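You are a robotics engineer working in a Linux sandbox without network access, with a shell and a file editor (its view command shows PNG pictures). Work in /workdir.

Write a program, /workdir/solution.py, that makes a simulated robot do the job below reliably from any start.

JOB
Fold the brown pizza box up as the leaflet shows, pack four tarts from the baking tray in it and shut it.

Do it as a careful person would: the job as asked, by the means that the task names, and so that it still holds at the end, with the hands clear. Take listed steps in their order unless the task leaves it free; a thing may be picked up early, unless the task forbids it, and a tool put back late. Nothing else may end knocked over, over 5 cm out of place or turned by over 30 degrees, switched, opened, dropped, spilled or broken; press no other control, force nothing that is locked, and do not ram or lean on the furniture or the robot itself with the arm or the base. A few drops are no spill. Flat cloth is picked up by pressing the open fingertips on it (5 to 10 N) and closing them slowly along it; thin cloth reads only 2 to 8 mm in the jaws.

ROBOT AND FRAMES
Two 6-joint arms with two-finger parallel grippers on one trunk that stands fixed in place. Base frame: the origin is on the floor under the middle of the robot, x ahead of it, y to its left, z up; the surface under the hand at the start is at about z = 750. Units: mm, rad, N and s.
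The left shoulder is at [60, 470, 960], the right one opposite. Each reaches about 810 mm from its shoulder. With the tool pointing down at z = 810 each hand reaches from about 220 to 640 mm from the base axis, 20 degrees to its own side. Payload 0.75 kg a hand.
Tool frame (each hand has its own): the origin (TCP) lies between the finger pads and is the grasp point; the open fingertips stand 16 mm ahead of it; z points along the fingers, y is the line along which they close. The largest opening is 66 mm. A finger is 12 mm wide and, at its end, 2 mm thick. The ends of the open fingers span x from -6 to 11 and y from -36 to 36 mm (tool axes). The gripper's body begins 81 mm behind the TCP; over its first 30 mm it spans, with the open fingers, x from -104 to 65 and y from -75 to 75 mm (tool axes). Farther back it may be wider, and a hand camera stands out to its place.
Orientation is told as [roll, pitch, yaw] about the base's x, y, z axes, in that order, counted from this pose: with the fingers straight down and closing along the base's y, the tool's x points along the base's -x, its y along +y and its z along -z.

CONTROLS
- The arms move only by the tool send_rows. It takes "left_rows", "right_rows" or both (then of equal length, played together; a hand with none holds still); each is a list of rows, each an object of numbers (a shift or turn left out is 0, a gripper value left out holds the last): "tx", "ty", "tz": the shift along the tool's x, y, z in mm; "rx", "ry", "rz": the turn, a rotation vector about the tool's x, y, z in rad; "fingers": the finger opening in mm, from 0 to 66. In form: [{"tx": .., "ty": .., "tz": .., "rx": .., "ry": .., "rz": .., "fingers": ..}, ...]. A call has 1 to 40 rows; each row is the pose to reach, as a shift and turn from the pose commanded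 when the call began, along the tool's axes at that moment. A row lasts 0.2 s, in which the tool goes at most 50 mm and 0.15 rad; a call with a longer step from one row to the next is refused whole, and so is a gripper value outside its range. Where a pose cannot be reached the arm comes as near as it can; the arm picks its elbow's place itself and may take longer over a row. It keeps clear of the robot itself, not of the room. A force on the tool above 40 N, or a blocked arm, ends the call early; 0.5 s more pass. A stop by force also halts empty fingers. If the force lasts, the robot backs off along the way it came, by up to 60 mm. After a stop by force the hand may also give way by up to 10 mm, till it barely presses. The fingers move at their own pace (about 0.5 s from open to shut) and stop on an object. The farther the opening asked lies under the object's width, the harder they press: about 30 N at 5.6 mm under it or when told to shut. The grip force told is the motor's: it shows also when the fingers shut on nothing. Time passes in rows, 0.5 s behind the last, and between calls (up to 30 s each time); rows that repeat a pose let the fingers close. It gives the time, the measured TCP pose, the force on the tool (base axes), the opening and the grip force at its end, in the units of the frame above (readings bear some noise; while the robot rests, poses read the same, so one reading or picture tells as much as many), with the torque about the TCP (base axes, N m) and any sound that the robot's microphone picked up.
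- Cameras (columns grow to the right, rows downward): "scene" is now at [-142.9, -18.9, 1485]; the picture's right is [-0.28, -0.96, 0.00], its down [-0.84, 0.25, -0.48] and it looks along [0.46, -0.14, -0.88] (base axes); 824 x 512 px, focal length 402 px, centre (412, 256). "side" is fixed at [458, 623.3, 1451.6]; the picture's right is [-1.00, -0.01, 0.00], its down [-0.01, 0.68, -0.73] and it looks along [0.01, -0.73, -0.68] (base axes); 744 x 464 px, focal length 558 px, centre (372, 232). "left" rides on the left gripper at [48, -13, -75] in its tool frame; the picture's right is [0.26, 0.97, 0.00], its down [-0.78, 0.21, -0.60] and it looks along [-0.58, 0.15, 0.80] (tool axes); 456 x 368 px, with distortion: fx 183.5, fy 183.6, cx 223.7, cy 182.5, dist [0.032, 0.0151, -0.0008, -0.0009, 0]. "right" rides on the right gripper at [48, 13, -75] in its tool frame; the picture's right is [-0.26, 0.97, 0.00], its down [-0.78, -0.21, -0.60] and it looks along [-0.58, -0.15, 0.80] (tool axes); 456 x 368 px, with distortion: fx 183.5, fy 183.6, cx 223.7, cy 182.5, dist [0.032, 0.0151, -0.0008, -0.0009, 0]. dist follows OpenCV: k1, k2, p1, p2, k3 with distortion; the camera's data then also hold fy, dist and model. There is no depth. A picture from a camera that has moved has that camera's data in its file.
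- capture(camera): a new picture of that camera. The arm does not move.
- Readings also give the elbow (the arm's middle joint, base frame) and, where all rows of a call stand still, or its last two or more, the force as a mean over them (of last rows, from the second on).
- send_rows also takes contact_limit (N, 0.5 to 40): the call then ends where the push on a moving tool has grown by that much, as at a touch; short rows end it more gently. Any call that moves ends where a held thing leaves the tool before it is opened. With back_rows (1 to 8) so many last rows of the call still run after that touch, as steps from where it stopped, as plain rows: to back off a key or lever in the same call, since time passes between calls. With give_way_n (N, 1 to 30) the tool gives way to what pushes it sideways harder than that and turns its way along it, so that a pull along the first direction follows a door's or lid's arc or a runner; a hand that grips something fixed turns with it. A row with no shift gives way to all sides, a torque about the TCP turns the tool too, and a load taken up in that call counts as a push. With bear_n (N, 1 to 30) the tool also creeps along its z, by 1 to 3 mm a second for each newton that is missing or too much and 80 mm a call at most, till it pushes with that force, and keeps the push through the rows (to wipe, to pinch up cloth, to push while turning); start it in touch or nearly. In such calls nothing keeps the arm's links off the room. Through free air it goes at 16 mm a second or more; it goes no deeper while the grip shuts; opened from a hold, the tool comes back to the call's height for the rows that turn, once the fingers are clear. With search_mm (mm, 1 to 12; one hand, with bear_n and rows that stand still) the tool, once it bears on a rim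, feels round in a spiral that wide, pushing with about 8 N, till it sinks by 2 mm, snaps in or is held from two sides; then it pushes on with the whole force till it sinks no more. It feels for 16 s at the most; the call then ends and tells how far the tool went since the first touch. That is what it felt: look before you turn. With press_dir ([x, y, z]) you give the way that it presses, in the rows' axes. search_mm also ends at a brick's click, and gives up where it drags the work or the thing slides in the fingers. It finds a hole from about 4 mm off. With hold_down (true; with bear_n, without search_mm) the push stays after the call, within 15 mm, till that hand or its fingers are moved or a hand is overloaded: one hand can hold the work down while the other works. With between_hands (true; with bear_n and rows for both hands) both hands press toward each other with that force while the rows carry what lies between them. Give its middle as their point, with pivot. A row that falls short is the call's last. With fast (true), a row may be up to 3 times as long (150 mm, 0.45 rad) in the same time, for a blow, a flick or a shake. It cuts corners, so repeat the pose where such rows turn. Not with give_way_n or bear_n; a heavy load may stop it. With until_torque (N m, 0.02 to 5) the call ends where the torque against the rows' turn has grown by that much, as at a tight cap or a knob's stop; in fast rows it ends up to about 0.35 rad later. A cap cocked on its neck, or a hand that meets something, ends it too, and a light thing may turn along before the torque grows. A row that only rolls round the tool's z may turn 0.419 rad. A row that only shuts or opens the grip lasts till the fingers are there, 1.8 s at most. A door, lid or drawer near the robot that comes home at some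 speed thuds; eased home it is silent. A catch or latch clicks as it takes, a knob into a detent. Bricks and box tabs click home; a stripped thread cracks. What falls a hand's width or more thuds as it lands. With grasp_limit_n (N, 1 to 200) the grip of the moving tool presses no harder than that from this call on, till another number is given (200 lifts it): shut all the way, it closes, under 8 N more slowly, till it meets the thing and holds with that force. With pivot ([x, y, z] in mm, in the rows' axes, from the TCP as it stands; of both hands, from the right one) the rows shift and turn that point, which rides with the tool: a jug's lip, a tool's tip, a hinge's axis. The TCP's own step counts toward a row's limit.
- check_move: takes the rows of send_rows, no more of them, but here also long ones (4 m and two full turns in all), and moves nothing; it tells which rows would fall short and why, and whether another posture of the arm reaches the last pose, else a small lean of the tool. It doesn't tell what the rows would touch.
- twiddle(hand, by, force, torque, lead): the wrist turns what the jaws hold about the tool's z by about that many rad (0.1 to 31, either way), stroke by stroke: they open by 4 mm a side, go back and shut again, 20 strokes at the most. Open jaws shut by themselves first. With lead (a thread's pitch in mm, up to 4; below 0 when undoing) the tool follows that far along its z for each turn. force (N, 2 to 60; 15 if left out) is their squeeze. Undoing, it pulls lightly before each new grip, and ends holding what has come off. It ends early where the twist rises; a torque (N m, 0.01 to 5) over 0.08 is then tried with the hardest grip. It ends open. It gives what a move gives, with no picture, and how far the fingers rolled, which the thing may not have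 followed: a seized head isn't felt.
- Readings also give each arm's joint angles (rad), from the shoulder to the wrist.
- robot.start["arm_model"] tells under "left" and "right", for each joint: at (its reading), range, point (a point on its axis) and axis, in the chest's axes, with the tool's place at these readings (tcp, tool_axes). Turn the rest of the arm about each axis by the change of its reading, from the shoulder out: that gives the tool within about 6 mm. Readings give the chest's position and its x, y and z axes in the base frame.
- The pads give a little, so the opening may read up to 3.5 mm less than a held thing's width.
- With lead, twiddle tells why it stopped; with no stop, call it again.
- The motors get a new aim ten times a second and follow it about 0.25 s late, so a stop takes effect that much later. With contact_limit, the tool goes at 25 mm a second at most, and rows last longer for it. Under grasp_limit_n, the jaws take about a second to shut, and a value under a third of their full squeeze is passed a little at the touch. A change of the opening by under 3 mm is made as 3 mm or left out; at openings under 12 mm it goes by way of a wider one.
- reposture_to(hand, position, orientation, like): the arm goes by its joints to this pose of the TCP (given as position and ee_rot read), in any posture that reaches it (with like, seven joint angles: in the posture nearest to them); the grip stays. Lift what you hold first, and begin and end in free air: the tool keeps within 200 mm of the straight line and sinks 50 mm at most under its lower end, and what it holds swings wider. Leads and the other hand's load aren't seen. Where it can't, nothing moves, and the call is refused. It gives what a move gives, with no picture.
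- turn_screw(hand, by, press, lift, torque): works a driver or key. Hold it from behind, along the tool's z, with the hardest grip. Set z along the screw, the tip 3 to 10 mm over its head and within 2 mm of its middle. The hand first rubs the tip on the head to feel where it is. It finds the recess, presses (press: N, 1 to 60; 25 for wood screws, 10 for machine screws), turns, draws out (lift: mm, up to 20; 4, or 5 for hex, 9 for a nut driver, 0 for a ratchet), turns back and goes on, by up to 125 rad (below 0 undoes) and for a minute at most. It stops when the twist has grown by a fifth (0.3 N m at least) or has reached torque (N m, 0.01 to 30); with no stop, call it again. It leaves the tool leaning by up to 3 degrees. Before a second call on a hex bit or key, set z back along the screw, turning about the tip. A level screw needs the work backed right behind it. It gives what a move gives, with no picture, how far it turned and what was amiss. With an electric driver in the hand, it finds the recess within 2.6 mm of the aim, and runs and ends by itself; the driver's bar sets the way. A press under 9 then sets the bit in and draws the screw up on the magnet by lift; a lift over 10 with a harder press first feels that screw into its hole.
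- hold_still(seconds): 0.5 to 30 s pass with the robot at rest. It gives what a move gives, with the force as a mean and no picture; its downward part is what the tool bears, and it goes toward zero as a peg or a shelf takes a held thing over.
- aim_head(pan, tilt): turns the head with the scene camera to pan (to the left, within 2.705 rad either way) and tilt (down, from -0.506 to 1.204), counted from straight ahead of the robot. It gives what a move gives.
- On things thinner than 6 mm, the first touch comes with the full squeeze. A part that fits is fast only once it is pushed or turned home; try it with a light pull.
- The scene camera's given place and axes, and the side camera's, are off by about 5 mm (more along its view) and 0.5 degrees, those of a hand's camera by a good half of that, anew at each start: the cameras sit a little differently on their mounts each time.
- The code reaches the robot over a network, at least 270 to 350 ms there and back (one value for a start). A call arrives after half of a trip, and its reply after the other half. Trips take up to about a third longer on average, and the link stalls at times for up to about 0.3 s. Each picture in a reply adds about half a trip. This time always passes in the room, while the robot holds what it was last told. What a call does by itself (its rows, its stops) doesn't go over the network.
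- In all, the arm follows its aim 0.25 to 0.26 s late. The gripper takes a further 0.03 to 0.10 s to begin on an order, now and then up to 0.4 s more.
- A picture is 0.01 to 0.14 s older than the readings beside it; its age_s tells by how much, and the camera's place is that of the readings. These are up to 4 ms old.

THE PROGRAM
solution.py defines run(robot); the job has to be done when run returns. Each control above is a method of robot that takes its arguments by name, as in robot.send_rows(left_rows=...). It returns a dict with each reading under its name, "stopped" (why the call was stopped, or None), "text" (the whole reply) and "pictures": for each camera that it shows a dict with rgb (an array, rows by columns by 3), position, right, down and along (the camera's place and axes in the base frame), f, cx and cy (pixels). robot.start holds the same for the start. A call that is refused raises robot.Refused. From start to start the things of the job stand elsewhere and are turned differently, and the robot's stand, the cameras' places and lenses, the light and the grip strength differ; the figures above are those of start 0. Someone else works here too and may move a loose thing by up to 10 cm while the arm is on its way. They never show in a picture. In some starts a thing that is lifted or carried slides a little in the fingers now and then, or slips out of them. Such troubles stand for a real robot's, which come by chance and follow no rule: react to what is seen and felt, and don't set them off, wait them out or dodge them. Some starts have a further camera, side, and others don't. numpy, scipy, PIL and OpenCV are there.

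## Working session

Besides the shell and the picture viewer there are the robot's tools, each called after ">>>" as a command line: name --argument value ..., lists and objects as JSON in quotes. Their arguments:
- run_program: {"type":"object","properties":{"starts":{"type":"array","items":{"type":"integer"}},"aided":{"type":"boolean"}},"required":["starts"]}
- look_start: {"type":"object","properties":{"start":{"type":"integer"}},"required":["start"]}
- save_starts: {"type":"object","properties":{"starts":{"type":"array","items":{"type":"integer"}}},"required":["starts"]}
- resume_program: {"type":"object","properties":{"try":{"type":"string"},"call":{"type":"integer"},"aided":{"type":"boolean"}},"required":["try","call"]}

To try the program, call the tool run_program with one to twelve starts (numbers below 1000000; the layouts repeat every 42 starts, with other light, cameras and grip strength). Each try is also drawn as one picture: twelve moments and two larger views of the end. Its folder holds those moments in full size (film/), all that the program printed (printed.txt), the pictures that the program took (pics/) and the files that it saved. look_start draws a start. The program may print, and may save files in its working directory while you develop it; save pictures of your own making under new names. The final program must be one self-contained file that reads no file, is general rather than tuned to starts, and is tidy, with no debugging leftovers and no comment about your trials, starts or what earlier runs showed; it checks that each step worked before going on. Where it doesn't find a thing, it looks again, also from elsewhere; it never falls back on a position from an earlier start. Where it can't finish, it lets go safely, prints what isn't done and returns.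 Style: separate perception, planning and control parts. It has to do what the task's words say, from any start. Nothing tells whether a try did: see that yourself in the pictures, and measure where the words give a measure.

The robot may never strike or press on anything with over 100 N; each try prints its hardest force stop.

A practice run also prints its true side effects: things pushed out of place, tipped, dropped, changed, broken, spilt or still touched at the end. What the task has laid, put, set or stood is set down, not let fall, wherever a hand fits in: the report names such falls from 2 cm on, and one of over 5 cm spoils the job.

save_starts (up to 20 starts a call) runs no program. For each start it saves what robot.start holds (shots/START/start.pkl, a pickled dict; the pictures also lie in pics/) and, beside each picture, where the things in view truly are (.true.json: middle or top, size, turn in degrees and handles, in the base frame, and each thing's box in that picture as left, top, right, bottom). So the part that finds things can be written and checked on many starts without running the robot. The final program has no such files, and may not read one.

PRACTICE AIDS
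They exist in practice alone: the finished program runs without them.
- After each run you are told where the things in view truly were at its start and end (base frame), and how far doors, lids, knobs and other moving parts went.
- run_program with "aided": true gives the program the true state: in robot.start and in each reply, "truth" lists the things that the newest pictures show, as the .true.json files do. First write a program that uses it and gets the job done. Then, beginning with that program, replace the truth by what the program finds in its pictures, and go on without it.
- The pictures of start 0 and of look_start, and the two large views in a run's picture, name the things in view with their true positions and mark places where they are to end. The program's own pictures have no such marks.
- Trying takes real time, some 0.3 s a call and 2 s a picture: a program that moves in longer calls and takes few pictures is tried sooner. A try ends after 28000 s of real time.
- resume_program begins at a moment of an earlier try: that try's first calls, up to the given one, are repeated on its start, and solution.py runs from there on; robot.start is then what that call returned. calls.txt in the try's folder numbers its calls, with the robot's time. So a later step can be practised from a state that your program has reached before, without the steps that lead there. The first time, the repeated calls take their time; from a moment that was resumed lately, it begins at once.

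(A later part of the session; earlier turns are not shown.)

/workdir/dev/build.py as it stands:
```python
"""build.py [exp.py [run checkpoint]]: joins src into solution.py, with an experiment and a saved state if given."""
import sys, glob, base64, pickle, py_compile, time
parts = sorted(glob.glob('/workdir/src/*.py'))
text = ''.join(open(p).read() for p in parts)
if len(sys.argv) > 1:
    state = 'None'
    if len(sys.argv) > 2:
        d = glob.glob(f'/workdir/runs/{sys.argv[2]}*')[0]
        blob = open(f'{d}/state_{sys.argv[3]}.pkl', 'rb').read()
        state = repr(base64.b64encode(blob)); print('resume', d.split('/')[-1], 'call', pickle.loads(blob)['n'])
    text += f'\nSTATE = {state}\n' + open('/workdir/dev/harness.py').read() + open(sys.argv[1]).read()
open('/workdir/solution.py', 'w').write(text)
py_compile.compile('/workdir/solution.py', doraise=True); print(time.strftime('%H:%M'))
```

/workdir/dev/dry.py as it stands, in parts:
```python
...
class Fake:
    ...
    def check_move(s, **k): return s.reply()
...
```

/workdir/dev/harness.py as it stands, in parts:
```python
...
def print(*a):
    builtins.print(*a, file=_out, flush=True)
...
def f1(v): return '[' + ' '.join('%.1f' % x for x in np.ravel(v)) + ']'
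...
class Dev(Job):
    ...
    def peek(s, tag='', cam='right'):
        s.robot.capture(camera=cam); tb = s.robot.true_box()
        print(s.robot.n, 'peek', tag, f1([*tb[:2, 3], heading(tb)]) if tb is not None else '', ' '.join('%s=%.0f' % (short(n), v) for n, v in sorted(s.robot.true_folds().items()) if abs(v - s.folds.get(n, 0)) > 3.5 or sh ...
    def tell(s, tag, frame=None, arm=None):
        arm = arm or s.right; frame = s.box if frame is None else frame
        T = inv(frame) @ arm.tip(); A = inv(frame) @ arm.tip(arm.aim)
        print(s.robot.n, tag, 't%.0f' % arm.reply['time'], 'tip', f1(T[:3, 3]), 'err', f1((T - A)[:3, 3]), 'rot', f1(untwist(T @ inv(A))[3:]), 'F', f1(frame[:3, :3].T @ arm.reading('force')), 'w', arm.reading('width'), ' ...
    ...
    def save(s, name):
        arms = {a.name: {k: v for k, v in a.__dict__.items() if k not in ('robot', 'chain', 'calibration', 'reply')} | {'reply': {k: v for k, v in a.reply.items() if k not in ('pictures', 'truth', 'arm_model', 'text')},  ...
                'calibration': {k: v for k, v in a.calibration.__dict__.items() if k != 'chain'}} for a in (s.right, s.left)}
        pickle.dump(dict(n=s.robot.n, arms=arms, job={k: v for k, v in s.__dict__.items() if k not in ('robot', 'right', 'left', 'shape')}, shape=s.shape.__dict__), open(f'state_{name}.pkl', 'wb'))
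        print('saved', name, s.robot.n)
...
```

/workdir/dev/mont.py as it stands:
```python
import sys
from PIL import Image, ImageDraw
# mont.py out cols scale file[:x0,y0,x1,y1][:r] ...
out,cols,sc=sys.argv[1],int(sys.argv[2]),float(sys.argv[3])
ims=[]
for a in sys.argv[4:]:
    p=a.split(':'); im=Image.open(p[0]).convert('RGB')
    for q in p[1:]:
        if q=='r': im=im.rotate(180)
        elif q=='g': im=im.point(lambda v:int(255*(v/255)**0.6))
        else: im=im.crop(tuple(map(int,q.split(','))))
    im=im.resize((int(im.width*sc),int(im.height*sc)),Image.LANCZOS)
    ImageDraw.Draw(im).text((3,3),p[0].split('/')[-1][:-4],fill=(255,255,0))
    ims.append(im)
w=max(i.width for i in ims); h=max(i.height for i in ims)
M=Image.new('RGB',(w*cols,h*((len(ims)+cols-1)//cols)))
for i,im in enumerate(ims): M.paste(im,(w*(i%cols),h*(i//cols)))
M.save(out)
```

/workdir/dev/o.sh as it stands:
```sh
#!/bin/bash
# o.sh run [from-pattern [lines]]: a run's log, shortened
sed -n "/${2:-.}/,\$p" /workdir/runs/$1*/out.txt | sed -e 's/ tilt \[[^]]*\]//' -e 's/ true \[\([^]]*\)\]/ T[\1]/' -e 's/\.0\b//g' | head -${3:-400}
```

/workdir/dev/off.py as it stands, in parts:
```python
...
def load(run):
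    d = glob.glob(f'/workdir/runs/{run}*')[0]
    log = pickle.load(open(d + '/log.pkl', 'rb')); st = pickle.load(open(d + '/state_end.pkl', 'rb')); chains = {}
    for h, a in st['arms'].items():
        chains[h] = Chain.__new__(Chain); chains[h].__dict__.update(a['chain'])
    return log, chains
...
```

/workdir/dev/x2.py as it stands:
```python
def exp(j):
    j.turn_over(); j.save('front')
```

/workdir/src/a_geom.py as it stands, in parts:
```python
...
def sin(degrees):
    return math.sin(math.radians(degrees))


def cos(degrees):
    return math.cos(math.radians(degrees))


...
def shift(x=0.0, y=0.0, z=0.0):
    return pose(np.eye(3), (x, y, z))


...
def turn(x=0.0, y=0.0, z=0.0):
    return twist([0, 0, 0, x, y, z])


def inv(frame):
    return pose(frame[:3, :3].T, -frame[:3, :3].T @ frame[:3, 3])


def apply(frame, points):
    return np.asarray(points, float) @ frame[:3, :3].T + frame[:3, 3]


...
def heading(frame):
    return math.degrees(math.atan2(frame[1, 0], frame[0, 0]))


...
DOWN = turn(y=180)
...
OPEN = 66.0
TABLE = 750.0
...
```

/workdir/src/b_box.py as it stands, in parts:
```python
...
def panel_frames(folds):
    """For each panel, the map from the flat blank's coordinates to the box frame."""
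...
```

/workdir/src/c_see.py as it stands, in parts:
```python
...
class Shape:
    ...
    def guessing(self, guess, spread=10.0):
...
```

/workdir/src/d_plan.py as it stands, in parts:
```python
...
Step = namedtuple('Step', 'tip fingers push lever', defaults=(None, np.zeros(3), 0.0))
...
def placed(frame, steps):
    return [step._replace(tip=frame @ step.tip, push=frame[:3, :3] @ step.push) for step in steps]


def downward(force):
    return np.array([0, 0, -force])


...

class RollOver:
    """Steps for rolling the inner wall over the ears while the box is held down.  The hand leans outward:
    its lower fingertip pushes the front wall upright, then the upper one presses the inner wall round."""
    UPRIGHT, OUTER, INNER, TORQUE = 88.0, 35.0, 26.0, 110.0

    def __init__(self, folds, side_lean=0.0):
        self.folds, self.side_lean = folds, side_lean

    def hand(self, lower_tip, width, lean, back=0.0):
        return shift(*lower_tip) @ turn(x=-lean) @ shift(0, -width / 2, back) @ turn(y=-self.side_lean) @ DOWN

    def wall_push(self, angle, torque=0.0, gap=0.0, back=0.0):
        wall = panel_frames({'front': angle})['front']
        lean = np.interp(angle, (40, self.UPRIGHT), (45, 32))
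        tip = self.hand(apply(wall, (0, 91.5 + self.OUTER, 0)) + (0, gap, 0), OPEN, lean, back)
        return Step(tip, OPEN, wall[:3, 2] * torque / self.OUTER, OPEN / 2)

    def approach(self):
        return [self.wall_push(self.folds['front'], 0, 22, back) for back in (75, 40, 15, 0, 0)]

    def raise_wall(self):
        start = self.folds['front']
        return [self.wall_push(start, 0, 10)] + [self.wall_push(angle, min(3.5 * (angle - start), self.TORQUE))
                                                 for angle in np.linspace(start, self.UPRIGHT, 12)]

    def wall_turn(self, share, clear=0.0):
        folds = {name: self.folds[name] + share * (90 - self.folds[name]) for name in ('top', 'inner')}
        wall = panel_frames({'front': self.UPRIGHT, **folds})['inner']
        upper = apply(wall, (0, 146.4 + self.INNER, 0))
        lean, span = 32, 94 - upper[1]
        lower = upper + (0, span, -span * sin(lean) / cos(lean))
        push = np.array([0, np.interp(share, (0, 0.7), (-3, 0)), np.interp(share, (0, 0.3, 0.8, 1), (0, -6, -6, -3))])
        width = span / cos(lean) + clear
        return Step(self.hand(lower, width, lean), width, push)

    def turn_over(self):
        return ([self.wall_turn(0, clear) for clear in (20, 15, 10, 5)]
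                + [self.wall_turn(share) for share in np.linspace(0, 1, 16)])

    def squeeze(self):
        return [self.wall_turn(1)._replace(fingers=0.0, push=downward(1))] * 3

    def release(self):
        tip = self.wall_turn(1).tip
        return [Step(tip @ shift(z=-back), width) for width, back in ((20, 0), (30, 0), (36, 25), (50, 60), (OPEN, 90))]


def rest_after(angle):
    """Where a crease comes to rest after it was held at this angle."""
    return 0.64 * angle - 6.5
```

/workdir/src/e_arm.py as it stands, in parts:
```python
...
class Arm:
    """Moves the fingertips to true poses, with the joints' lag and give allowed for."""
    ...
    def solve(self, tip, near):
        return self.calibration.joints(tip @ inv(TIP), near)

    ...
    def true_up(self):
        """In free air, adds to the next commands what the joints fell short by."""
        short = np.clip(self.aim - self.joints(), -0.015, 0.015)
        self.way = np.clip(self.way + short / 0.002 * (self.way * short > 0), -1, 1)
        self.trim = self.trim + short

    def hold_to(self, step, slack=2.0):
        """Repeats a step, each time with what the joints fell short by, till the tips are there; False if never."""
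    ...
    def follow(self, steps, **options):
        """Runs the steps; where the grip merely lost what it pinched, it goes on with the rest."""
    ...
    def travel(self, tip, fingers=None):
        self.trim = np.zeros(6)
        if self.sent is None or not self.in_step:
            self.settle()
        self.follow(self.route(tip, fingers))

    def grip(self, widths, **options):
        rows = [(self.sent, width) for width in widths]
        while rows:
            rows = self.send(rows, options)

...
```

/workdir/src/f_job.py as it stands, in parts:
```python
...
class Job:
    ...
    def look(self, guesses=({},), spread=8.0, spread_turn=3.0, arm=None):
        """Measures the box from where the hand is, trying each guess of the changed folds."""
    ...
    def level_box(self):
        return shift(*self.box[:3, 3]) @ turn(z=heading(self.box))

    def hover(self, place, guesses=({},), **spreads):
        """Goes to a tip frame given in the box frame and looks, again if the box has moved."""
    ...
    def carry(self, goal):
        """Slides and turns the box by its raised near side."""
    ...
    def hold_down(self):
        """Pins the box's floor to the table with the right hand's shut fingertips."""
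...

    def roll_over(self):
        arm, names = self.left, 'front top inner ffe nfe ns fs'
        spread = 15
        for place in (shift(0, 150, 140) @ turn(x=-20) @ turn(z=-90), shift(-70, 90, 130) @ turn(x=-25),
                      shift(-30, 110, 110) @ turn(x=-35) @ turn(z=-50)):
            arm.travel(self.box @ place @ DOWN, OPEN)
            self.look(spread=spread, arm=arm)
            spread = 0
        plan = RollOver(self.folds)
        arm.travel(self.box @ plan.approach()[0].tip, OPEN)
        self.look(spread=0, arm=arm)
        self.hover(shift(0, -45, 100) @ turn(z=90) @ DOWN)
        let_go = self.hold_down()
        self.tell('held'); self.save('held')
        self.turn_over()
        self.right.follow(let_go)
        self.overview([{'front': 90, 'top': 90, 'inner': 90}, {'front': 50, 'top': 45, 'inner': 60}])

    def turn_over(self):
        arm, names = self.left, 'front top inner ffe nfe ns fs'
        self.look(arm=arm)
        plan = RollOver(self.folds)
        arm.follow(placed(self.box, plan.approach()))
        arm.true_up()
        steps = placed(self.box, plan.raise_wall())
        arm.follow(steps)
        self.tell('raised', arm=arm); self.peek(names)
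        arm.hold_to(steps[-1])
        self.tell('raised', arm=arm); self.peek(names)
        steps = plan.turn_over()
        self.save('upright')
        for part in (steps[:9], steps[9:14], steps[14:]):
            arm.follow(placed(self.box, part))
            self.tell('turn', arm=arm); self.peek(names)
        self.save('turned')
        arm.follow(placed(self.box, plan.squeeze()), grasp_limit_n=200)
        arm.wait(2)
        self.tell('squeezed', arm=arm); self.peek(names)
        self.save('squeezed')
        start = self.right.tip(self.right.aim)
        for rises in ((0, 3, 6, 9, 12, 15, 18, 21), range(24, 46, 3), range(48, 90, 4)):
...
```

View /workdir/runs/032_start0/film.png

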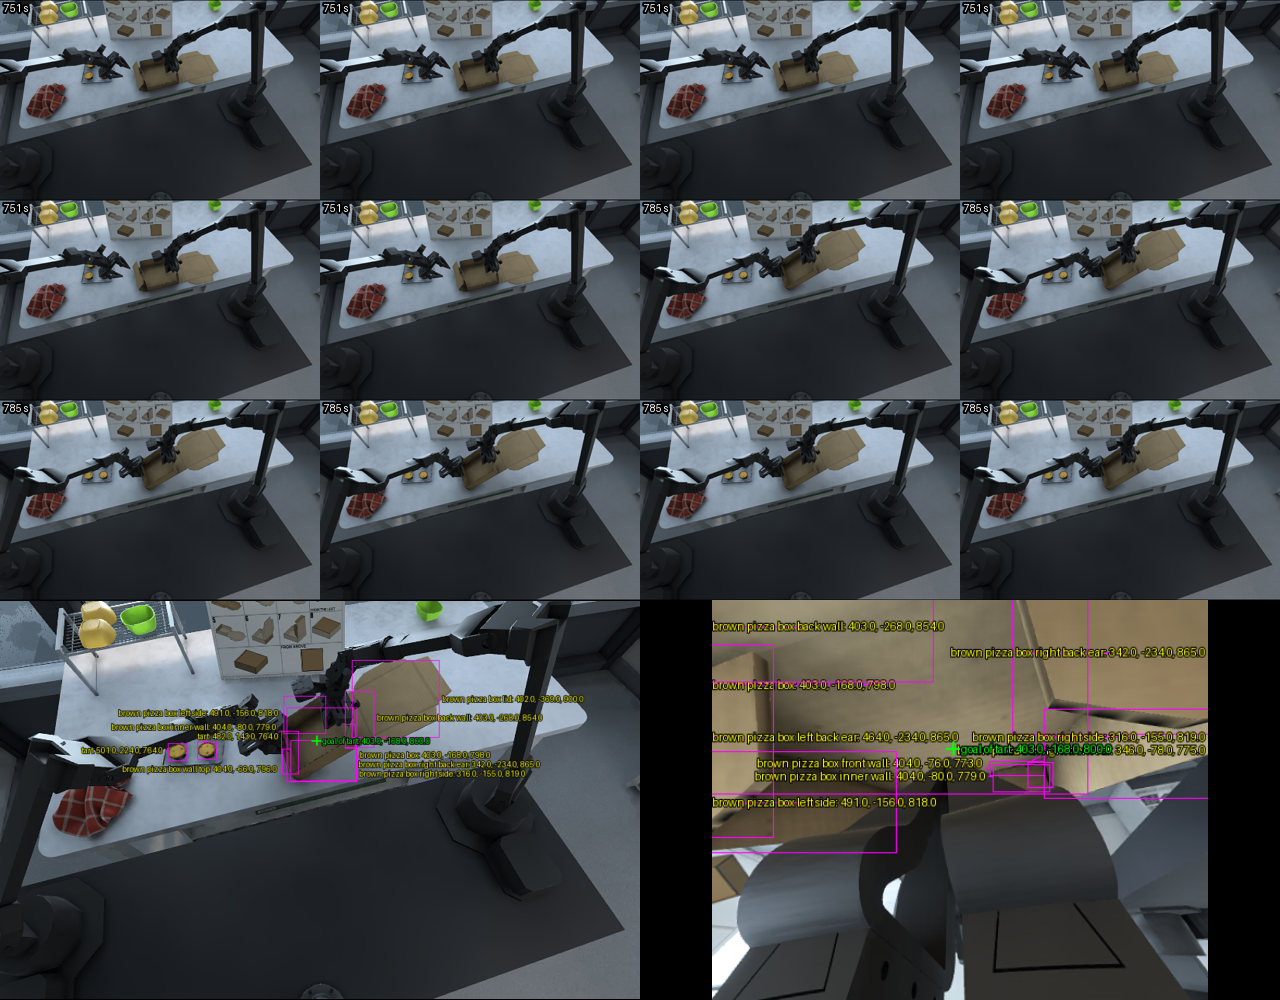

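```bash
cd /workdir && python3 - <<'EOF'
import re
p='src/d_plan.py'; s=open(p).read()
a=s.index('class RollOver:'); b=s.index('def rest_after')
s=s[:a]+'''class RollOver:
    """The left hand's steps for rolling the inner wall over the ears while the box is held down.  The hand leans
    outward: its lower fingertip pushes the front wall upright, then the upper one presses the inner wall round."""
    UPRIGHT, OUTER, INNER, TORQUE = 88.0, 35.0, 26.0, 110.0
    PLACE, SIDE_LEAN = -45.0, 22.0

    def __init__(self, folds):
        self.folds = folds

    def hand(self, lower_tip, width, lean, back=0.0):
        return (shift(*lower_tip) @ turn(x=-lean) @ shift(self.PLACE, -width / 2, back)
                @ turn(y=-self.SIDE_LEAN) @ DOWN @ turn(z=180))

    def wall_push(self, angle, torque=0.0, gap=0.0, back=0.0):
        wall = panel_frames({'front': angle})['front']
        lean = np.interp(angle, (40, self.UPRIGHT), (45, 32))
        tip = self.hand(apply(wall, (0, 91.5 + self.OUTER, 0)) + (0, gap, 0), OPEN, lean, back)
        return Step(tip, OPEN, wall[:3, 2] * torque / self.OUTER, -OPEN / 2)

    def approach(self):
        return [self.wall_push(self.folds['front'], 0, 22, back) for back in (75, 40, 15, 0, 0)]

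    def raise_wall(self):
        start = self.folds['front']
        return [self.wall_push(start, 0, 10)] + [self.wall_push(angle, min(3.5 * (angle - start), self.TORQUE))
                                                 for angle in np.linspace(start, self.UPRIGHT, 12)]

    def wall_turn(self, share, clear=0.0):
        folds = {name: self.folds[name] + share * (90 - self.folds[name]) for name in ('top', 'inner')}
        wall = panel_frames({'front': self.UPRIGHT, **folds})['inner']
        upper = apply(wall, (0, 146.4 + self.INNER, 0))
        lean, span = 32, 94 - upper[1]
        lower = upper + (0, span, -span * sin(lean) / cos(lean))
        push = np.array([0, np.interp(share, (0, 0.7), (-3, 0)), np.interp(share, (0, 0.3, 0.8, 1), (0, -6, -6, -3))])
        width = span / cos(lean) + clear
        return Step(self.hand(lower, width, lean), width, push)

    def turn_over(self):
        return ([self.wall_turn(0, clear) for clear in (20, 15, 10, 5)]
                + [self.wall_turn(share) for share in np.linspace(0, 0.55, 10)])

    def hook(self, tip):
        """Eases the push off where the hand has got to, while the fingers hold the inner wall down."""
        return [Step(tip, 21.0)] * 3

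    def release(self, tip):
        return [Step(tip @ shift(z=-back), width) for width, back in ((30, 0), (36, 10), (42, 30), (55, 60), (OPEN, 90))]


def wall_grip(width, height, gap=0.0):
    """The right hand's tip frame astride the front wall, with the outer fingertip this gap outside it."""
    return shift(50, 93 + gap - width / 2, height) @ DOWN


'''+s[b:]
open(p,'w').write(s)
p='src/f_job.py'; s=open(p).read()
a=s.index('    def roll_over(self):')
s=s[:a]+'''    def roll_over(self):
        arm, names = self.left, 'front top inner ffe nfe ns fs'
        spread = 15
        for place in (shift(-50, 70, 130) @ turn(x=-25), shift(0, 150, 140) @ turn(x=-20) @ turn(z=-90),
                      shift(-30, 110, 110) @ turn(x=-35) @ turn(z=-140)):
            arm.travel(self.box @ place @ DOWN, OPEN)
            self.look(spread=spread, arm=arm)
            spread = 0
        plan = RollOver(self.folds)
        arm.travel(self.box @ plan.approach()[0].tip, OPEN)
        self.look(spread=0, arm=arm)
        self.hover(shift(0, -45, 100) @ turn(z=90) @ DOWN)
        right_box = self.box
        let_go = self.hold_down()
        self.tell('held'); self.save('held')
        self.turn_over()
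        self.right.follow(let_go)
        self.peek(names); self.save('hooked')
        self.box = right_box
        self.take_over()

    def turn_over(self):
        arm, names = self.left, 'front top inner ffe nfe ns fs'
        self.look(arm=arm)
        plan = RollOver(self.folds)
        arm.follow(placed(self.box, plan.approach()))
        arm.true_up()
        steps = placed(self.box, plan.raise_wall())
        arm.follow(steps)
        self.tell('raised', arm=arm); self.peek(names)
        arm.hold_to(steps[-1])
        self.tell('raised', arm=arm); self.peek(names)
        self.save('upright')
        arm.follow(placed(self.box, plan.turn_over()))
        self.tell('turn', arm=arm); self.peek(names)
        self.save('turned')
        arm.follow(plan.hook(arm.tip()))
        self.tell('hook', arm=arm); self.peek(names)

    def take_over(self):
        arm, names = self.right, 'front top inner ffe nfe ns fs'
        arm.travel(self.box @ wall_grip(54, 95, 7), 54.0)
        self.tell('above'); self.peek(names); self.peek(names, 'scene')
        arm.follow([Step(self.box @ wall_grip(54, height, 7)) for height in (70, 50, 35, 28, 28)])
        arm.true_up()
        self.tell('astride'); self.peek(names); self.peek(names, 'scene'); self.save('astride')
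        arm.follow([Step(self.box @ wall_grip(width, 28, gap), width) for width, gap in ((54, 7), (46, 4), (38, 2), (30, 1), (22, 0), (16, 0))]
                   + [Step(self.box @ wall_grip(10, 28), 0.0)] * 2, grasp_limit_n=12)
        self.tell('pinched'); self.peek(names)
        self.left.follow(RollOver(self.folds).release(self.left.tip(self.left.aim)))
        self.tell('alone'); self.peek(names); self.save('pinched')
        for height, force in ((28, 10), (26, 16), (23, 22), (20, 25)):
            arm.follow([Step(self.box @ wall_grip(10, height), None, downward(force))] * 3)
            self.tell('press'); self.peek(names)
        self.save('pressed')
        arm.follow([Step(self.box @ wall_grip(10, 20))] * 2 + [Step(self.box @ wall_grip(10, 20), 30.0)] * 2)
        self.tell('open'); self.peek(names)
'''
open(p,'w').write(s)
open('dev/x2.py','w').write("def exp(j):\n    j.roll_over(); j.save('front')\n")
EOF
python3 dev/build.py dev/x2.py 028 station && python3 dev/dry.py 0
```

```text
resume 028_start0 call 342
20:22
   !! out of reach left [ 1.09  0.73  1.55  2.25 -0.04 -4.18] 0.01886927143502064
   !! out of reach left [ 1.09  0.74  1.52  2.61 -0.08 -4.54] 0.0003435149282127477
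   !! out of reach left [ 1.1   0.74  1.49  2.71 -0.12 -4.65] 0.019082469558225575
   !! out of reach left [ 1.11  0.75  1.45  2.75 -0.17 -4.7 ] 0.005043210756192467
   !! out of reach left [ 1.12  0.76  1.42  2.78 -0.22 -4.73] 0.0018786495208338765
   !! out of reach left [ 1.13  0.77  1.38  2.8  -0.27 -4.75] 0.0007733395462252943
   !! out of reach left [ 1.13  0.79  1.34  2.81 -0.31 -4.77] 0.00033963545178274085
   !! out of reach left [ 1.14  0.8   1.3   2.82 -0.36 -4.78] 0.00014866725499860576
   !! out of reach left [ 1.14  0.82  1.26  2.82 -0.41 -4.8 ] 0.00016957736285405645
   !! out of reach left [ 1.13  0.82  1.26  2.82 -0.42 -4.8 ] 5.2619408108967036e-05
   !! out of reach left [ 1.13  0.82  1.26  2.82 -0.42 -4.8 ] 5.261940809475618e-05
   !! out of reach left [ 1.12  0.79  1.3   2.81 -0.39 -4.78] 0.00026177104830082953
   !! out of reach left [ 1.12  0.78  1.32  2.8  -0.38 -4.78] 0.016702216660121394
   !! out of reach left [ 1.12  0.78  1.33  2.8  -0.38 -4.78] 0.014831192783333336
   !! out of reach left [ 1.12  0.77  1.34  2.79 -0.37 -4.77] 0.014951738277886761
   !! out of reach left [ 1.12  0.77  1.35  2.79 -0.36 -4.77] 0.01506788258745928
   !! out of reach left [ 1.11  0.81  1.35  2.78 -0.36 -4.76] 0.0004977186612222795
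   !! out of reach left [ 1.11  0.82  1.35  2.78 -0.35 -4.76] 0.01270903326597761
   !! out of reach left [ 1.11  0.82  1.35  2.78 -0.35 -4.75] 0.014797016284603615
   !! out of reach left [ 1.11  0.83  1.36  2.77 -0.35 -4.75] 0.01293483968423459
   !! out of reach left [ 1.11  0.83  1.36  2.77 -0.35 -4.74] 0.014502604697980814
   !! out of reach left [ 1.11  0.84  1.36  2.76 -0.34 -4.74] 0.007326003949970072
   !! out of reach left [ 1.11  0.84  1.37  2.76 -0.34 -4.73] 0.007322555113830731
   !! out of reach left [ 1.11  0.84  1.37  2.75 -0.33 -4.73] 0.007216541398008758
   !! out of reach left [ 1.1   0.84  1.37  2.75 -0.33 -4.72] 0.007066319988325631
   !! out of reach left [ 1.09  0.84  1.39  2.74 -0.34 -4.71] 0.00018722395140713388
   !! out of reach left [ 1.09  0.84  1.39  2.74 -0.34 -4.71] 0.00018722395140713388
   !! out of reach left [ 1.09  0.84  1.39  2.74 -0.34 -4.71] 0.00018722395140713388
   !! out of reach left [ 1.09  0.84  1.39  2.74 -0.34 -4.71] 0.00018722395140713388
   !! out of reach left [ 1.09  0.78  1.43  2.73 -0.33 -4.7 ] 0.0014241529131027164
   !! out of reach left [ 1.1   0.72  1.49  2.72 -0.33 -4.69] 0.0015952062213955287
   !! out of reach left [ 1.11  0.62  1.58  2.71 -0.34 -4.68] 0.006520271525573662
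   !! out of reach left [ 1.12  0.53  1.66  2.73 -0.36 -4.68] 0.005004506267823672
sim time 60.200000000000074
```

```bash
cd /workdir && python3 - <<'EOF'
p='src/d_plan.py'; s=open(p).read()
s=s.replace("PLACE, SIDE_LEAN = -45.0, 22.0","PLACE, SIDE_LEAN = -58.0, 0.0").replace("return shift(50, 93 + gap - width / 2, height) @ DOWN","return shift(56, 93 + gap - width / 2, height) @ turn(y=3) @ DOWN")
open(p,'w').write(s)
p='src/f_job.py'; s=open(p).read()
s=s.replace("""        arm.follow([Step(self.box @ wall_grip(54, height, 7)) for height""","""        print(self.robot.check_move(right_rows=[{'tz': 25.0}, {'tz': 45.0}, {'tz': 67.0}, {'tz': 75.0, 'ty': 15.0}])['text'])
        arm.follow([Step(self.box @ wall_grip(54, height, 7)) for height""")
open(p,'w').write(s)
EOF
python3 dev/build.py dev/x2.py 028 station && python3 dev/dry.py 0
```

```text
resume 028_start0 call 342
20:23
FAILURE a pose is out of the left arm's reach
FAILURE a pose is out of the left arm's reach
sim time 11.6
```

```bash
cd /workdir && cat > dev/t15.py <<'EOF'
exec(open('/workdir/dev/off.py').read())
st=pickle.load(open('/workdir/shots/0/start.pkl','rb'))
class R: start=st
L=Arm(R,'left'); print(np.round(L.chain.limits,2))
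box=shift(401,-165,750)
plan=RollOver({'front':34,'top':33,'inner':60})
for y in (-165,-200,-260):
  box=shift(401,y,750)
  for s in plan.approach()[::3]+plan.raise_wall()[-1:]+plan.turn_over()[-1:]:
    tip=box@s.tip
    away = tip[:2, 3] - L.chain.shoulder[:2]; bearing = math.atan2(away[1], away[0])
    roll = (bearing - math.radians(heading(tip @ DOWN)) + math.pi) % (2 * math.pi) - math.pi
    j,m=L.solve(tip,np.array([-bearing,0.5,1.5,0,1.2,-roll])); print(y,np.round(j,2),round(m,2))
EOF
python3 dev/t15.py
```

```text
[[-3.05  3.05]
 [-1.82  1.22]
 [ 0.03  3.11]
 [-3.05  3.05]
 [-1.83  2.2 ]
 [-3.05  3.05]]
-165 [ 0.84  0.48  1.81  1.21  0.53 -3.29] 0.0
-165 [ 0.91  0.7   1.62  1.27  0.47 -3.31] 0.0
-165 [ 1.02  0.84  1.18  0.45  0.69 -2.41] 0.0
-165 [ 1.    0.85  1.27  0.52  0.6  -2.51] 0.01
-200 [ 0.89  0.55  1.69  1.12  0.52 -3.16] 0.01
-200 [ 0.96  0.77  1.48  1.14  0.46 -3.12] 0.0
-200 [ 1.05  0.96  0.94  0.38  0.78 -2.3 ] 0.0
-200 [ 1.04  0.95  1.06  0.44  0.69 -2.38] 0.0
-260 [ 0.97  0.68  1.44  0.93  0.52 -2.88] 0.0
-260 [ 1.02  0.92  1.16  0.86  0.51 -2.77] 0.0
-260 [ 1.1   1.28  0.3   0.27  1.07 -2.11] 12.66
-260 [ 1.09  1.28  0.4   0.3   0.98 -2.16] 0.0
```

```bash
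cd /workdir && python3 dev/mont.py v/m.png 2 3.5 start0/pics/000_side.png:330,0,600,220:g runs/032_start0/film/11_785s.png:220,40,490,260:g; python3 -c "
from PIL import Image
print(Image.open('runs/032_start0/film/11_785s.png').size)"; ls shots/0/pics
```

```text
(640, 400)
000_left.json
000_left.png
000_left.true.json
000_right.json
000_right.png
000_right.true.json
000_scene.json
000_scene.png
000_scene.true.json
000_side.json
000_side.png
000_side.true.json
```

View /workdir/shots/0/pics/000_side.png

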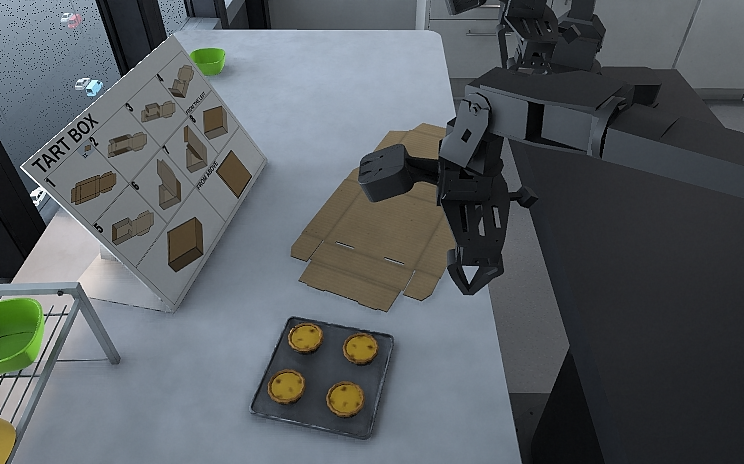

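```bash
cd /workdir && python3 - <<'EOF'
p='src/d_plan.py'; s=open(p).read()
s=s.replace("@ turn(y=-self.SIDE_LEAN) @ DOWN @ turn(z=180))","@ turn(y=-self.SIDE_LEAN) @ DOWN)").replace("torque / self.OUTER, -OPEN / 2)","torque / self.OUTER, OPEN / 2)")
s=s.replace("return shift(56, 93 + gap - width / 2, height) @ turn(y=3) @ DOWN","return shift(56, 93 + gap - width / 2, height) @ turn(y=13) @ DOWN")
open(p,'w').write(s)
p='src/f_job.py'; s=open(p).read()
s=s.replace("""(shift(-50, 70, 130) @ turn(x=-25), shift(0, 150, 140) @ turn(x=-20) @ turn(z=-90),
                      shift(-30, 110, 110) @ turn(x=-35) @ turn(z=-140)):""","""(shift(0, 150, 140) @ turn(x=-20) @ turn(z=-90), shift(-70, 90, 130) @ turn(x=-25),
                      shift(-30, 110, 110) @ turn(x=-35) @ turn(z=-50)):""")
open(p,'w').write(s)
open('dev/x2.py','w').write("def exp(j):\n    j.carry(shift(395, -208, TABLE)); j.save('station'); j.roll_over(); j.save('front')\n")
EOF
python3 dev/build.py dev/x2.py 028 raised && python3 dev/dry.py 0
```

```text
resume 028_start0 call 336
20:28
sim time 73.20000000000023
```

>>> resume_program --try "028_start0" --call 336 --aided true

```text
start 0: the program ran to its end; ended at 795 s after 54 calls; force stops 0; side effects: tart box front is still touched; tart box inner is still touched; picture: runs/033_start0/film.png
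truly, at the start (base frame, mm): brown pizza box middle [438.0, -149.0, 751.0], turned 156.0 degrees; tart middle [501.0, 224.0, 764.0], turned 87.0 degrees; brown pizza box inside top [438.0, -150.0, 753.0], turned 156.0 degrees; tart middle [564.0, 124.0, 764.0], turned 37.0 degrees; tart middle [583.0, 206.0, 764.0], turned 137.0 degrees; tart middle [482.0, 143.0, 764.0], turned -13.0 degrees; baking tray middle [532.0, 174.0, 754.0], turned -13.0 degrees; brown pizza box right front ear middle [385.0, 3.0, 751.0], turned to -0.0 degrees (shut 90.0, open 0.0); brown pizza box right side middle [337.0, -104.0, 751.0], turned to 0.0 degrees (shut 90.0, open 0.0); red towel middle [416.0, 440.0, 771.0], its own corners [[446.0, 491.0, 751.0], [460.0, 377.0, 751.0], [414.0, 402.0, 787.0], [389.0, 546.0, 751.0]], 27% lying open; brown pizza box right back ear middle [291.0, -209.0, 751.0], turned to 0.0 degrees (shut 90.0, open 0.0); brown pizza box inner wall middle [508.0, 7.0, 751.0], turned to 0.0 degrees (shut 90.0, open 0.0); brown pizza box wall top middle [497.0, -18.0, 751.0], turned to -0.0 degrees (shut 90.0, open 0.0); brown pizza box front wall middle [486.0, -43.0, 751.0], turned to -0.0 degrees (shut 90.0, open 0.0); brown pizza box back wall middle [391.0, -255.0, 751.0], turned to -0.0 degrees (shut 90.0, open 0.0); brown pizza box right lid wing middle [253.0, -317.0, 751.0], turned to 0.0 degrees (shut 90.0, open 0.0)
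truly, at the end (base frame, mm): brown pizza box middle [387.0, -196.0, 751.0], turned -180.0 degrees; tart middle [501.0, 224.0, 764.0], turned 87.0 degrees; brown pizza box inside top [387.0, -198.0, 753.0], turned -180.0 degrees; tart middle [564.0, 124.0, 764.0], turned 37.0 degrees; tart middle [583.0, 206.0, 764.0], turned 137.0 degrees; tart middle [482.0, 143.0, 764.0], turned -13.0 degrees; brown pizza box inner wall middle [386.0, -120.0, 783.0], turned to 103.9 degrees (shut 90.0, open 0.0); brown pizza box front wall middle [386.0, -104.0, 776.0], turned to 88.3 degrees (shut 90.0, open 0.0); brown pizza box wall top middle [386.0, -106.0, 802.0], turned to 49.6 degrees (shut 90.0, open 0.0); brown pizza box left side middle [475.0, -196.0, 776.0], turned to 87.5 degrees (shut 90.0, open 0.0); brown pizza box right front ear middle [328.0, -108.0, 777.0], turned to 89.4 degrees (shut 90.0, open 0.0); brown pizza box right side middle [299.0, -197.0, 776.0], turned to 87.5 degrees (shut 90.0, open 0.0); brown pizza box left back ear middle [448.0, -287.0, 777.0], turned to 83.8 degrees (shut 90.0, open 0.0); brown pizza box back wall middle [388.0, -312.0, 751.0], turned to 0.0 degrees (shut 90.0, open 0.0); brown pizza box right back ear middle [327.0, -289.0, 777.0], turned to 82.2 degrees (shut 90.0, open 0.0); baking tray middle [532.0, 174.0, 754.0], turned -13.0 degrees
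truly, parts that move: brown pizza box right front ear turns from 90 (shut) to 0 (open) degrees: -0 at the start, -0 to 93.7 on the way, 89.4 at the end; brown pizza box right side turns from 90 (shut) to 0 (open) degrees: 0 at the start, 0 to 88 on the way, 87.5 at the end; brown pizza box right back ear turns from 90 (shut) to 0 (open) degrees: 0 at the start, 0 to 82.5 on the way, 82.2 at the end; brown pizza box inner wall turns from 90 (shut) to 0 (open) degrees: 0 at the start, 0 to 121.6 on the way, 103.9 at the end; brown pizza box wall top turns from 90 (shut) to 0 (open) degrees: -0 at the start, -0 to 60.9 on the way, 49.6 at the end; brown pizza box front wall turns from 90 (shut) to 0 (open) degrees: -0 at the start, -0 to 90.5 on the way, 88.3 at the end; brown pizza box back wall turns from 90 (shut) to 0 (open) degrees: -0 at the start, -0.6 to 1.1 on the way, 0 at the end; brown pizza box right lid wing turns from 90 (shut) to 0 (open) degrees: 0 at the start, 0 to 0.2 on the way, 0.2 at the end
```

```bash
cd /workdir && dev/o.sh 033
```

```text
338 look 105/23 box [402.1 -449.7 750.2 6.6] T[397 -439 8] 
342 look 160/20 box [397.2 -212.1 750.3 -0.3] T[389 -203 0] 
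saved station 342
345 look 228/8 box [395.9 -205 750 0.7] T[389 -203 0] 
347 look 227/18 box [389.6 -204.9 751 -0.6] T[389 -203 0] 
349 look 201/5 box [389.5 -204.8 750.9 -0.7] T[389 -203 0] 
351 look 246/13 box [390.4 -204 750.9 -0.3] T[389 -203 0] top=25(33) inner=67(59)
353 look 99/9 box [396.8 -210.8 750.2 -0.3] T[389 -203 0] 
356 held t752 tip [-0.7 -45.6 3] err [-0.7 -0.6 0.2] rot [0 -0.1 0.1] F [1.1 1.9 16.5] w 0 g 23.4
saved held 356
357 look 179/41 box [390.7 -204.6 749.6 -0.4] T[389 -203 0] 
359 raised t758 tip [-56.8 66.8 53.6] err [1.2 0.7 -0.2] rot [-0.5 0.3 0.2] F [-3.5 10 2.2] w 66 g 0
360 peek front top inner ffe nfe ns fs [389 -203 0] ffe=96 fs=79 front=87 inner=63 nfe=89 ns=80 top=30
360 raised t758 tip [-56.8 66.8 53.6] err [1.2 0.7 -0.2] rot [-0.5 0.3 0.2] F [-3.5 10 2.2] w 66 g 0
361 peek front top inner ffe nfe ns fs [389 -203 0] ffe=96 fs=79 front=87 inner=63 nfe=89 ns=80 top=30
saved upright 361
362 turn t762 tip [-56.9 76.7 39.1] err [1.1 -4.7 13] rot [-1.2 0.2 -0] F [-2.1 5.4 19.2] w 31.5 g 11.2
363 peek front top inner ffe nfe ns fs [389 -205 1] ffe=91 fs=82 front=90 inner=95 nfe=91 ns=82 top=20
saved turned 363
364 hook t765 tip [-56.3 79.5 37.7] err [0.5 2.8 -1.5] rot [0.3 0.7 -0.1] F [-3.3 7.7 -0.3] w 25.5 g 22.6
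365 peek front top inner ffe nfe ns fs [389 -205 1] ffe=89 fs=83 front=89 inner=104 nfe=89 ns=83 top=23
367 peek front top inner ffe nfe ns fs [389 -208 0] ffe=89 fs=84 front=89 inner=104 nfe=89 ns=84 top=29
saved hooked 367
368 above t771 tip [55.2 73.5 94.4] err [-0.7 0.5 -0.6] rot [-0.3 0.1 0.2] F [-4.5 -3.4 -0.2] w 54 g 0
369 peek front top inner ffe nfe ns fs [390 -210 0] ffe=89 fs=85 front=89 inner=104 nfe=89 ns=85 top=33
370 peek front top inner ffe nfe ns fs [390 -210 0] fs=85 front=89 inner=104 nfe=89 ns=85 top=33
every row is in reach
372 astride t774 tip [56 72 28.3] err [0 -1 0.3] rot [-0.2 -0.2 0.5] F [0.5 -0.2 2.3] w 54 g 0
373 peek front top inner ffe nfe ns fs [390 -210 0] fs=85 front=88 inner=103 nfe=89 ns=85 top=34
374 peek front top inner ffe nfe ns fs [390 -210 0] fs=85 front=88 inner=103 nfe=89 ns=85 top=34
saved astride 374
   STOP stopped in row 8 (left hand): the held thing left the tool; the commanded pose is now the  [-1.3, 0.1, -0.5]
   resync None [-1.8, -1.9, 0.4] [-0.3 -6.2 -7.5]
377 pinched t781 tip [56.5 87.8 27.4] err [0.5 -0.2 -0.6] rot [0.2 0.2 -0.2] F [0.9 -0.1 0.5] w 10.2 g 9.8
378 peek front top inner ffe nfe ns fs [393 -207 3] fs=88 front=90 inner=121 nfe=90 ns=88 top=55
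379 alone t781 tip [56.5 87.8 27.4] err [0.5 -0.2 -0.6] rot [0.2 0.2 -0.2] F [0.9 -0.1 0.5] w 10.2 g 9.8
380 peek front top inner ffe nfe ns fs [387 -204 0] fs=88 front=90 inner=120 nfe=90 ns=88 top=59
saved pinched 380
381 press t786 tip [54.9 87.9 23.2] err [-1.1 -0.1 -4.8] rot [-0.1 0.2 -0.6] F [1.3 0.9 5.7] w 8.4 g 9.6
382 peek front top inner ffe nfe ns fs [386 -205 0] fs=88 front=90 inner=120 nfe=90 ns=88 top=60
383 press t788 tip [54.9 88 22.5] err [-1.1 0 -3.5] rot [-0.1 0.2 -0.7] F [-0.9 -1.6 13.3] w 8.7 g 10
384 peek front top inner ffe nfe ns fs [386 -205 0] fs=88 front=90 inner=119 nfe=90 ns=88 top=61
385 press t790 tip [54.2 87.1 14.1] err [-1.8 -0.9 -8.9] rot [-0.5 0.2 -0.6] F [0.4 0.1 18.8] w 8.7 g 10.3
386 peek front top inner ffe nfe ns fs [386 -206 0] fs=88 front=90 inner=119 nfe=90 ns=88 top=61
387 press t792 tip [53.6 87 12.4] err [-2.4 -0.9 -7.6] rot [-0.4 0.1 -0.9] F [3.2 2.3 27.9] w 8.7 g 10.2
388 peek front top inner ffe nfe ns fs [386 -206 0] fs=88 front=90 inner=119 nfe=90 ns=88 top=61
saved pressed 388
389 open t794 tip [52.6 87.8 12.6] err [-3.4 -0.2 -7.4] rot [0 0.6 -0.7] F [-1.3 -1.1 -0.2] w 30 g 0.8
390 peek front top inner ffe nfe ns fs [387 -196 0] fs=88 front=88 inner=104 nfe=89 ns=88 top=50
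saved front 390
saved end 390
real 93 s
```

```bash
cd /workdir && dev/o.sh 024 | grep -E "peek|look" | cut -c1-150 | head -50; ls runs/033_start0/pics | tail -14 | grep png
```

```text
300 look 78/0 box [400.4 -416.7 750.3 6.4] T[393 -410 7] 
304 peek  [393 -410 7] inner=122 ns=81 top=56
309 look 151/21 box [400.2 -422.9 750.2 6.8] T[393 -414 7] top=52(?) inner=54(?)
311 look 117/4 box [399.3 -418.9 750.7 6.7] T[393 -414 7] inner=56(72)
318 peek  [394 -415 7] ffe=93 front=46 inner=64 nfe=91 ns=81
322 look 113/39 box [399 -432.5 750.2 7.1] T[392 -423 8] front=15(?)
324 look 101/15 box [397.9 -429.4 750.5 7.2] T[392 -423 8] top=49(33) inner=71(64)
329 peek  [392 -426 8] front=69 inner=58 top=40
333 look 160/20 box [402.5 -442.3 750 6.8] T[396 -433 7] front=30(?) inner=63(58)
335 look 120/1 box [401.5 -439.8 750 6.9] T[396 -433 7] front=34(34)
339 peek  [396 -433 7] ffe=98 front=92 inner=54 nfe=99 ns=80
345 look 155/17 box [403.5 -461 749.9 7.1] T[397 -452 7] front=40(?)
347 look 74/32 box [403 -463.4 750.3 7.1] T[397 -452 7] front=39(48)
354 peek  [397 -454 8] ffe=132 fs=76 front=97 nfe=142 ns=78 top=23
359 look 120/52 box [408.3 -494 750.2 6.8] T[402 -485 7] front=44(?) ns=84(76) fs=82(74)
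361 look 78/7 box [407.3 -494.4 750.3 6.8] T[402 -485 7] front=44(50) top=30(25)
365 peek  [403 -488 8] ffe=118 fs=70 front=94 inner=54 nfe=118 ns=69 top=21
370 look 149/15 box [414.2 -523.3 750.1 6.6] T[408 -515 7] ns=74(69)
372 look 78/31 box [414.2 -526.3 750.3 6.7] T[408 -515 7] front=41(51) top=29(22) ns=74(69) fs=75(70)
377 peek  [410 -533 7] ffe=104 front=93 inner=50 nfe=104 top=11
382 look 111/83 box [416 -537.7 749.7 6.4] T[412 -551 7] front=65(?)
383 peek  [412 -551 7] ns=71
434_right.png
436_right.png
438_right.png
440_right.png
442_right.png
444_right.png
446_right.png
```

```bash
cd /workdir && dev/o.sh 023 | grep -E "peek|look" | cut -c1-150 | head -24; P=runs/033_start0/pics; ls $P | grep scene.png; python3 dev/mont.py v/m.png 2 1.4 $P/434_right.png:g $P/436_right.png:g $P/440_right.png:g $P/446_right.png:g; for r in runs/02[3-9]* runs/03*; do grep -l "" $r/out.txt >/dev/null; done; python3 - <<'EOF'
import pickle
log=pickle.load(open('/workdir/runs/033_start0/log.pkl','rb'))
print(log['looks'][-1]['truth'])
EOF
```

```text
300 look 75/1 box [400.3 -416.9 750.3 6.6] T[393 -410 7] top=31(31) inner=40(40) ns=85(81) nfe=84(84) nbe=83(83) fs=84(81) ffe=85(82) fbe=86(84)
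310 peek  [393 -412 7] fbe=84 ffe=82 fs=81 inner=13 nbe=82 nfe=84 ns=81 top=10
314 look 147/24 box [397.6 -425.2 750.1 6.6] T[391 -416 7] front=-11(?) top=31(?) inner=40(?) ns=84(81) nfe=84(84) nbe=83(82) fs=83(81) ffe=85(82) fbe
315 peek  [391 -416 7] fbe=84 ffe=82 fs=81 nbe=82 nfe=84 ns=81
317 look 43/31 box [397.2 -422.2 750.4 6.8] T[391 -416 7] front=-11(0) top=31(10) inner=40(13) ns=84(81) nfe=84(84) nbe=83(82) fs=83(81) ffe=85(82) fb
329 peek  [391 -415 7] fbe=84 ffe=82 fs=81 inner=12 nbe=82 nfe=84 ns=81 top=9
333 look 153/18 box [394.2 -428.1 750 6.1] T[388 -419 6] top=10(?) inner=13(?) ns=85(81) nfe=84(84) nbe=83(82) fs=83(81) ffe=85(82) fbe=86(84)
334 peek  [388 -419 6] fbe=84 ffe=82 fs=81 nbe=82 nfe=84 ns=81
336 look 72/0 box [393 -424.7 750.5 5.7] T[388 -419 6] top=9(10) inner=12(13) ns=85(81) nfe=84(84) nbe=83(82) fs=83(81) ffe=85(82) fbe=86(84)
349 peek  [388 -418 6] fbe=84 ffe=82 fs=81 inner=12 nbe=82 nfe=84 ns=81 top=9
353 look 156/14 box [390.3 -435.9 749.8 5.6] T[384 -427 6] top=9(?) inner=12(?) ns=85(81) nfe=85(84) nbe=83(82) fs=83(81) ffe=84(82) fbe=86(84)
354 peek  [384 -427 6] fbe=84 ffe=82 fs=81 nbe=82 nfe=84 ns=81
426_scene.png
430_scene.png
{'back': 0.1, 'near back ear': 82.3, 'far back ear': 84.0, 'near side': 81.2, 'inner': 58.6, 'far side': 80.0, 'top': 33.3, 'near front ear': 84.4, 'front': 33.8, 'far front ear': 82.7}
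```

View /workdir/v/m.png

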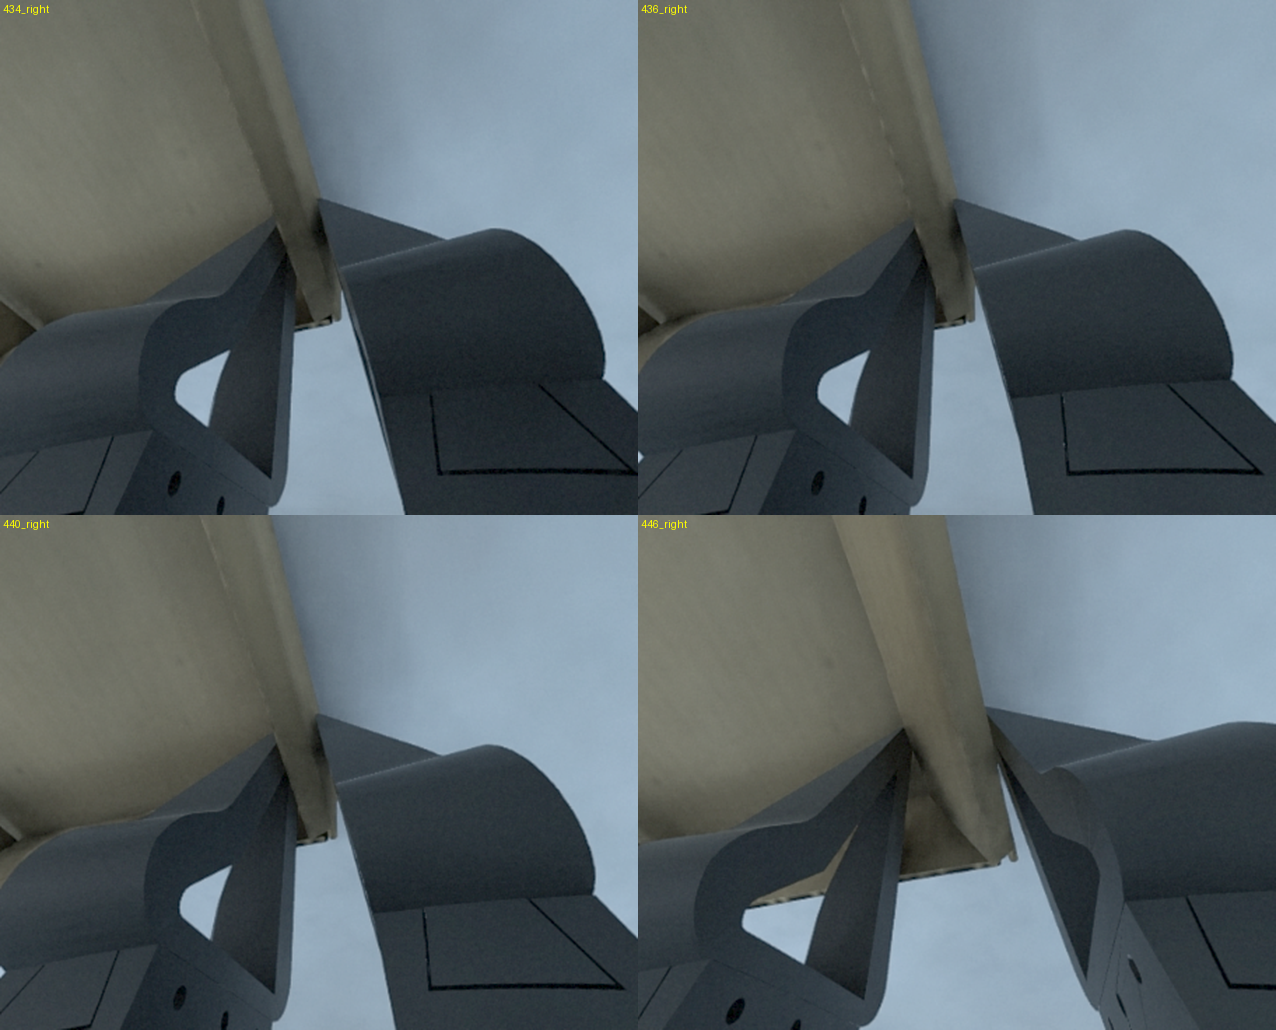

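```bash
cd /workdir && cat > dev/x2.py <<'EOF'
def exp(j):
    names = 'front top inner ffe nfe ns fs'; arm = j.left
    j.shape = j.shape.guessing({'front': 90, 'top': 60, 'inner': 120, 'near side': 88, 'far side': 88}, 2.0)
    j.box = j.right.tip() @ inv(wall_grip(10, 28)); j.box[2, 3] = 750; j.box = j.level_box()
    print(f1(j.box[:3, 3]), heading(j.box))
    j.box = shift(388, -205, 750)
    def spot(rise): return j.box @ shift(-55, 75, 49 + rise) @ turn(x=-40) @ DOWN
    arm.travel(spot(35), 0.0)
    arm.follow([Step(spot(r)) for r in (20, 12, 10, 10)]); arm.true_up(); j.tell('near', arm=arm)
    arm.follow([Step(spot(r)) for r in (5, 2)])
    for f in (8, 16, 24, 32):
        arm.follow([Step(spot(0), None, downward(f))] * 3); j.tell('press', arm=arm); j.peek(names)
    j.peek(names, 'left'); j.save('ridge')
    j.right.grip([30.0] * 3); j.peek(names)
    arm.follow([Step(spot(0), None, downward(f)) for f in (20, 10, 0)] + [Step(spot(r)) for r in (10, 30, 30)]); j.peek(names)
EOF
python3 dev/build.py dev/x2.py 033 pinched && python3 dev/dry.py 0
```

```text
resume 033_start0 call 380
20:34
sim time 16.89999999999999
```

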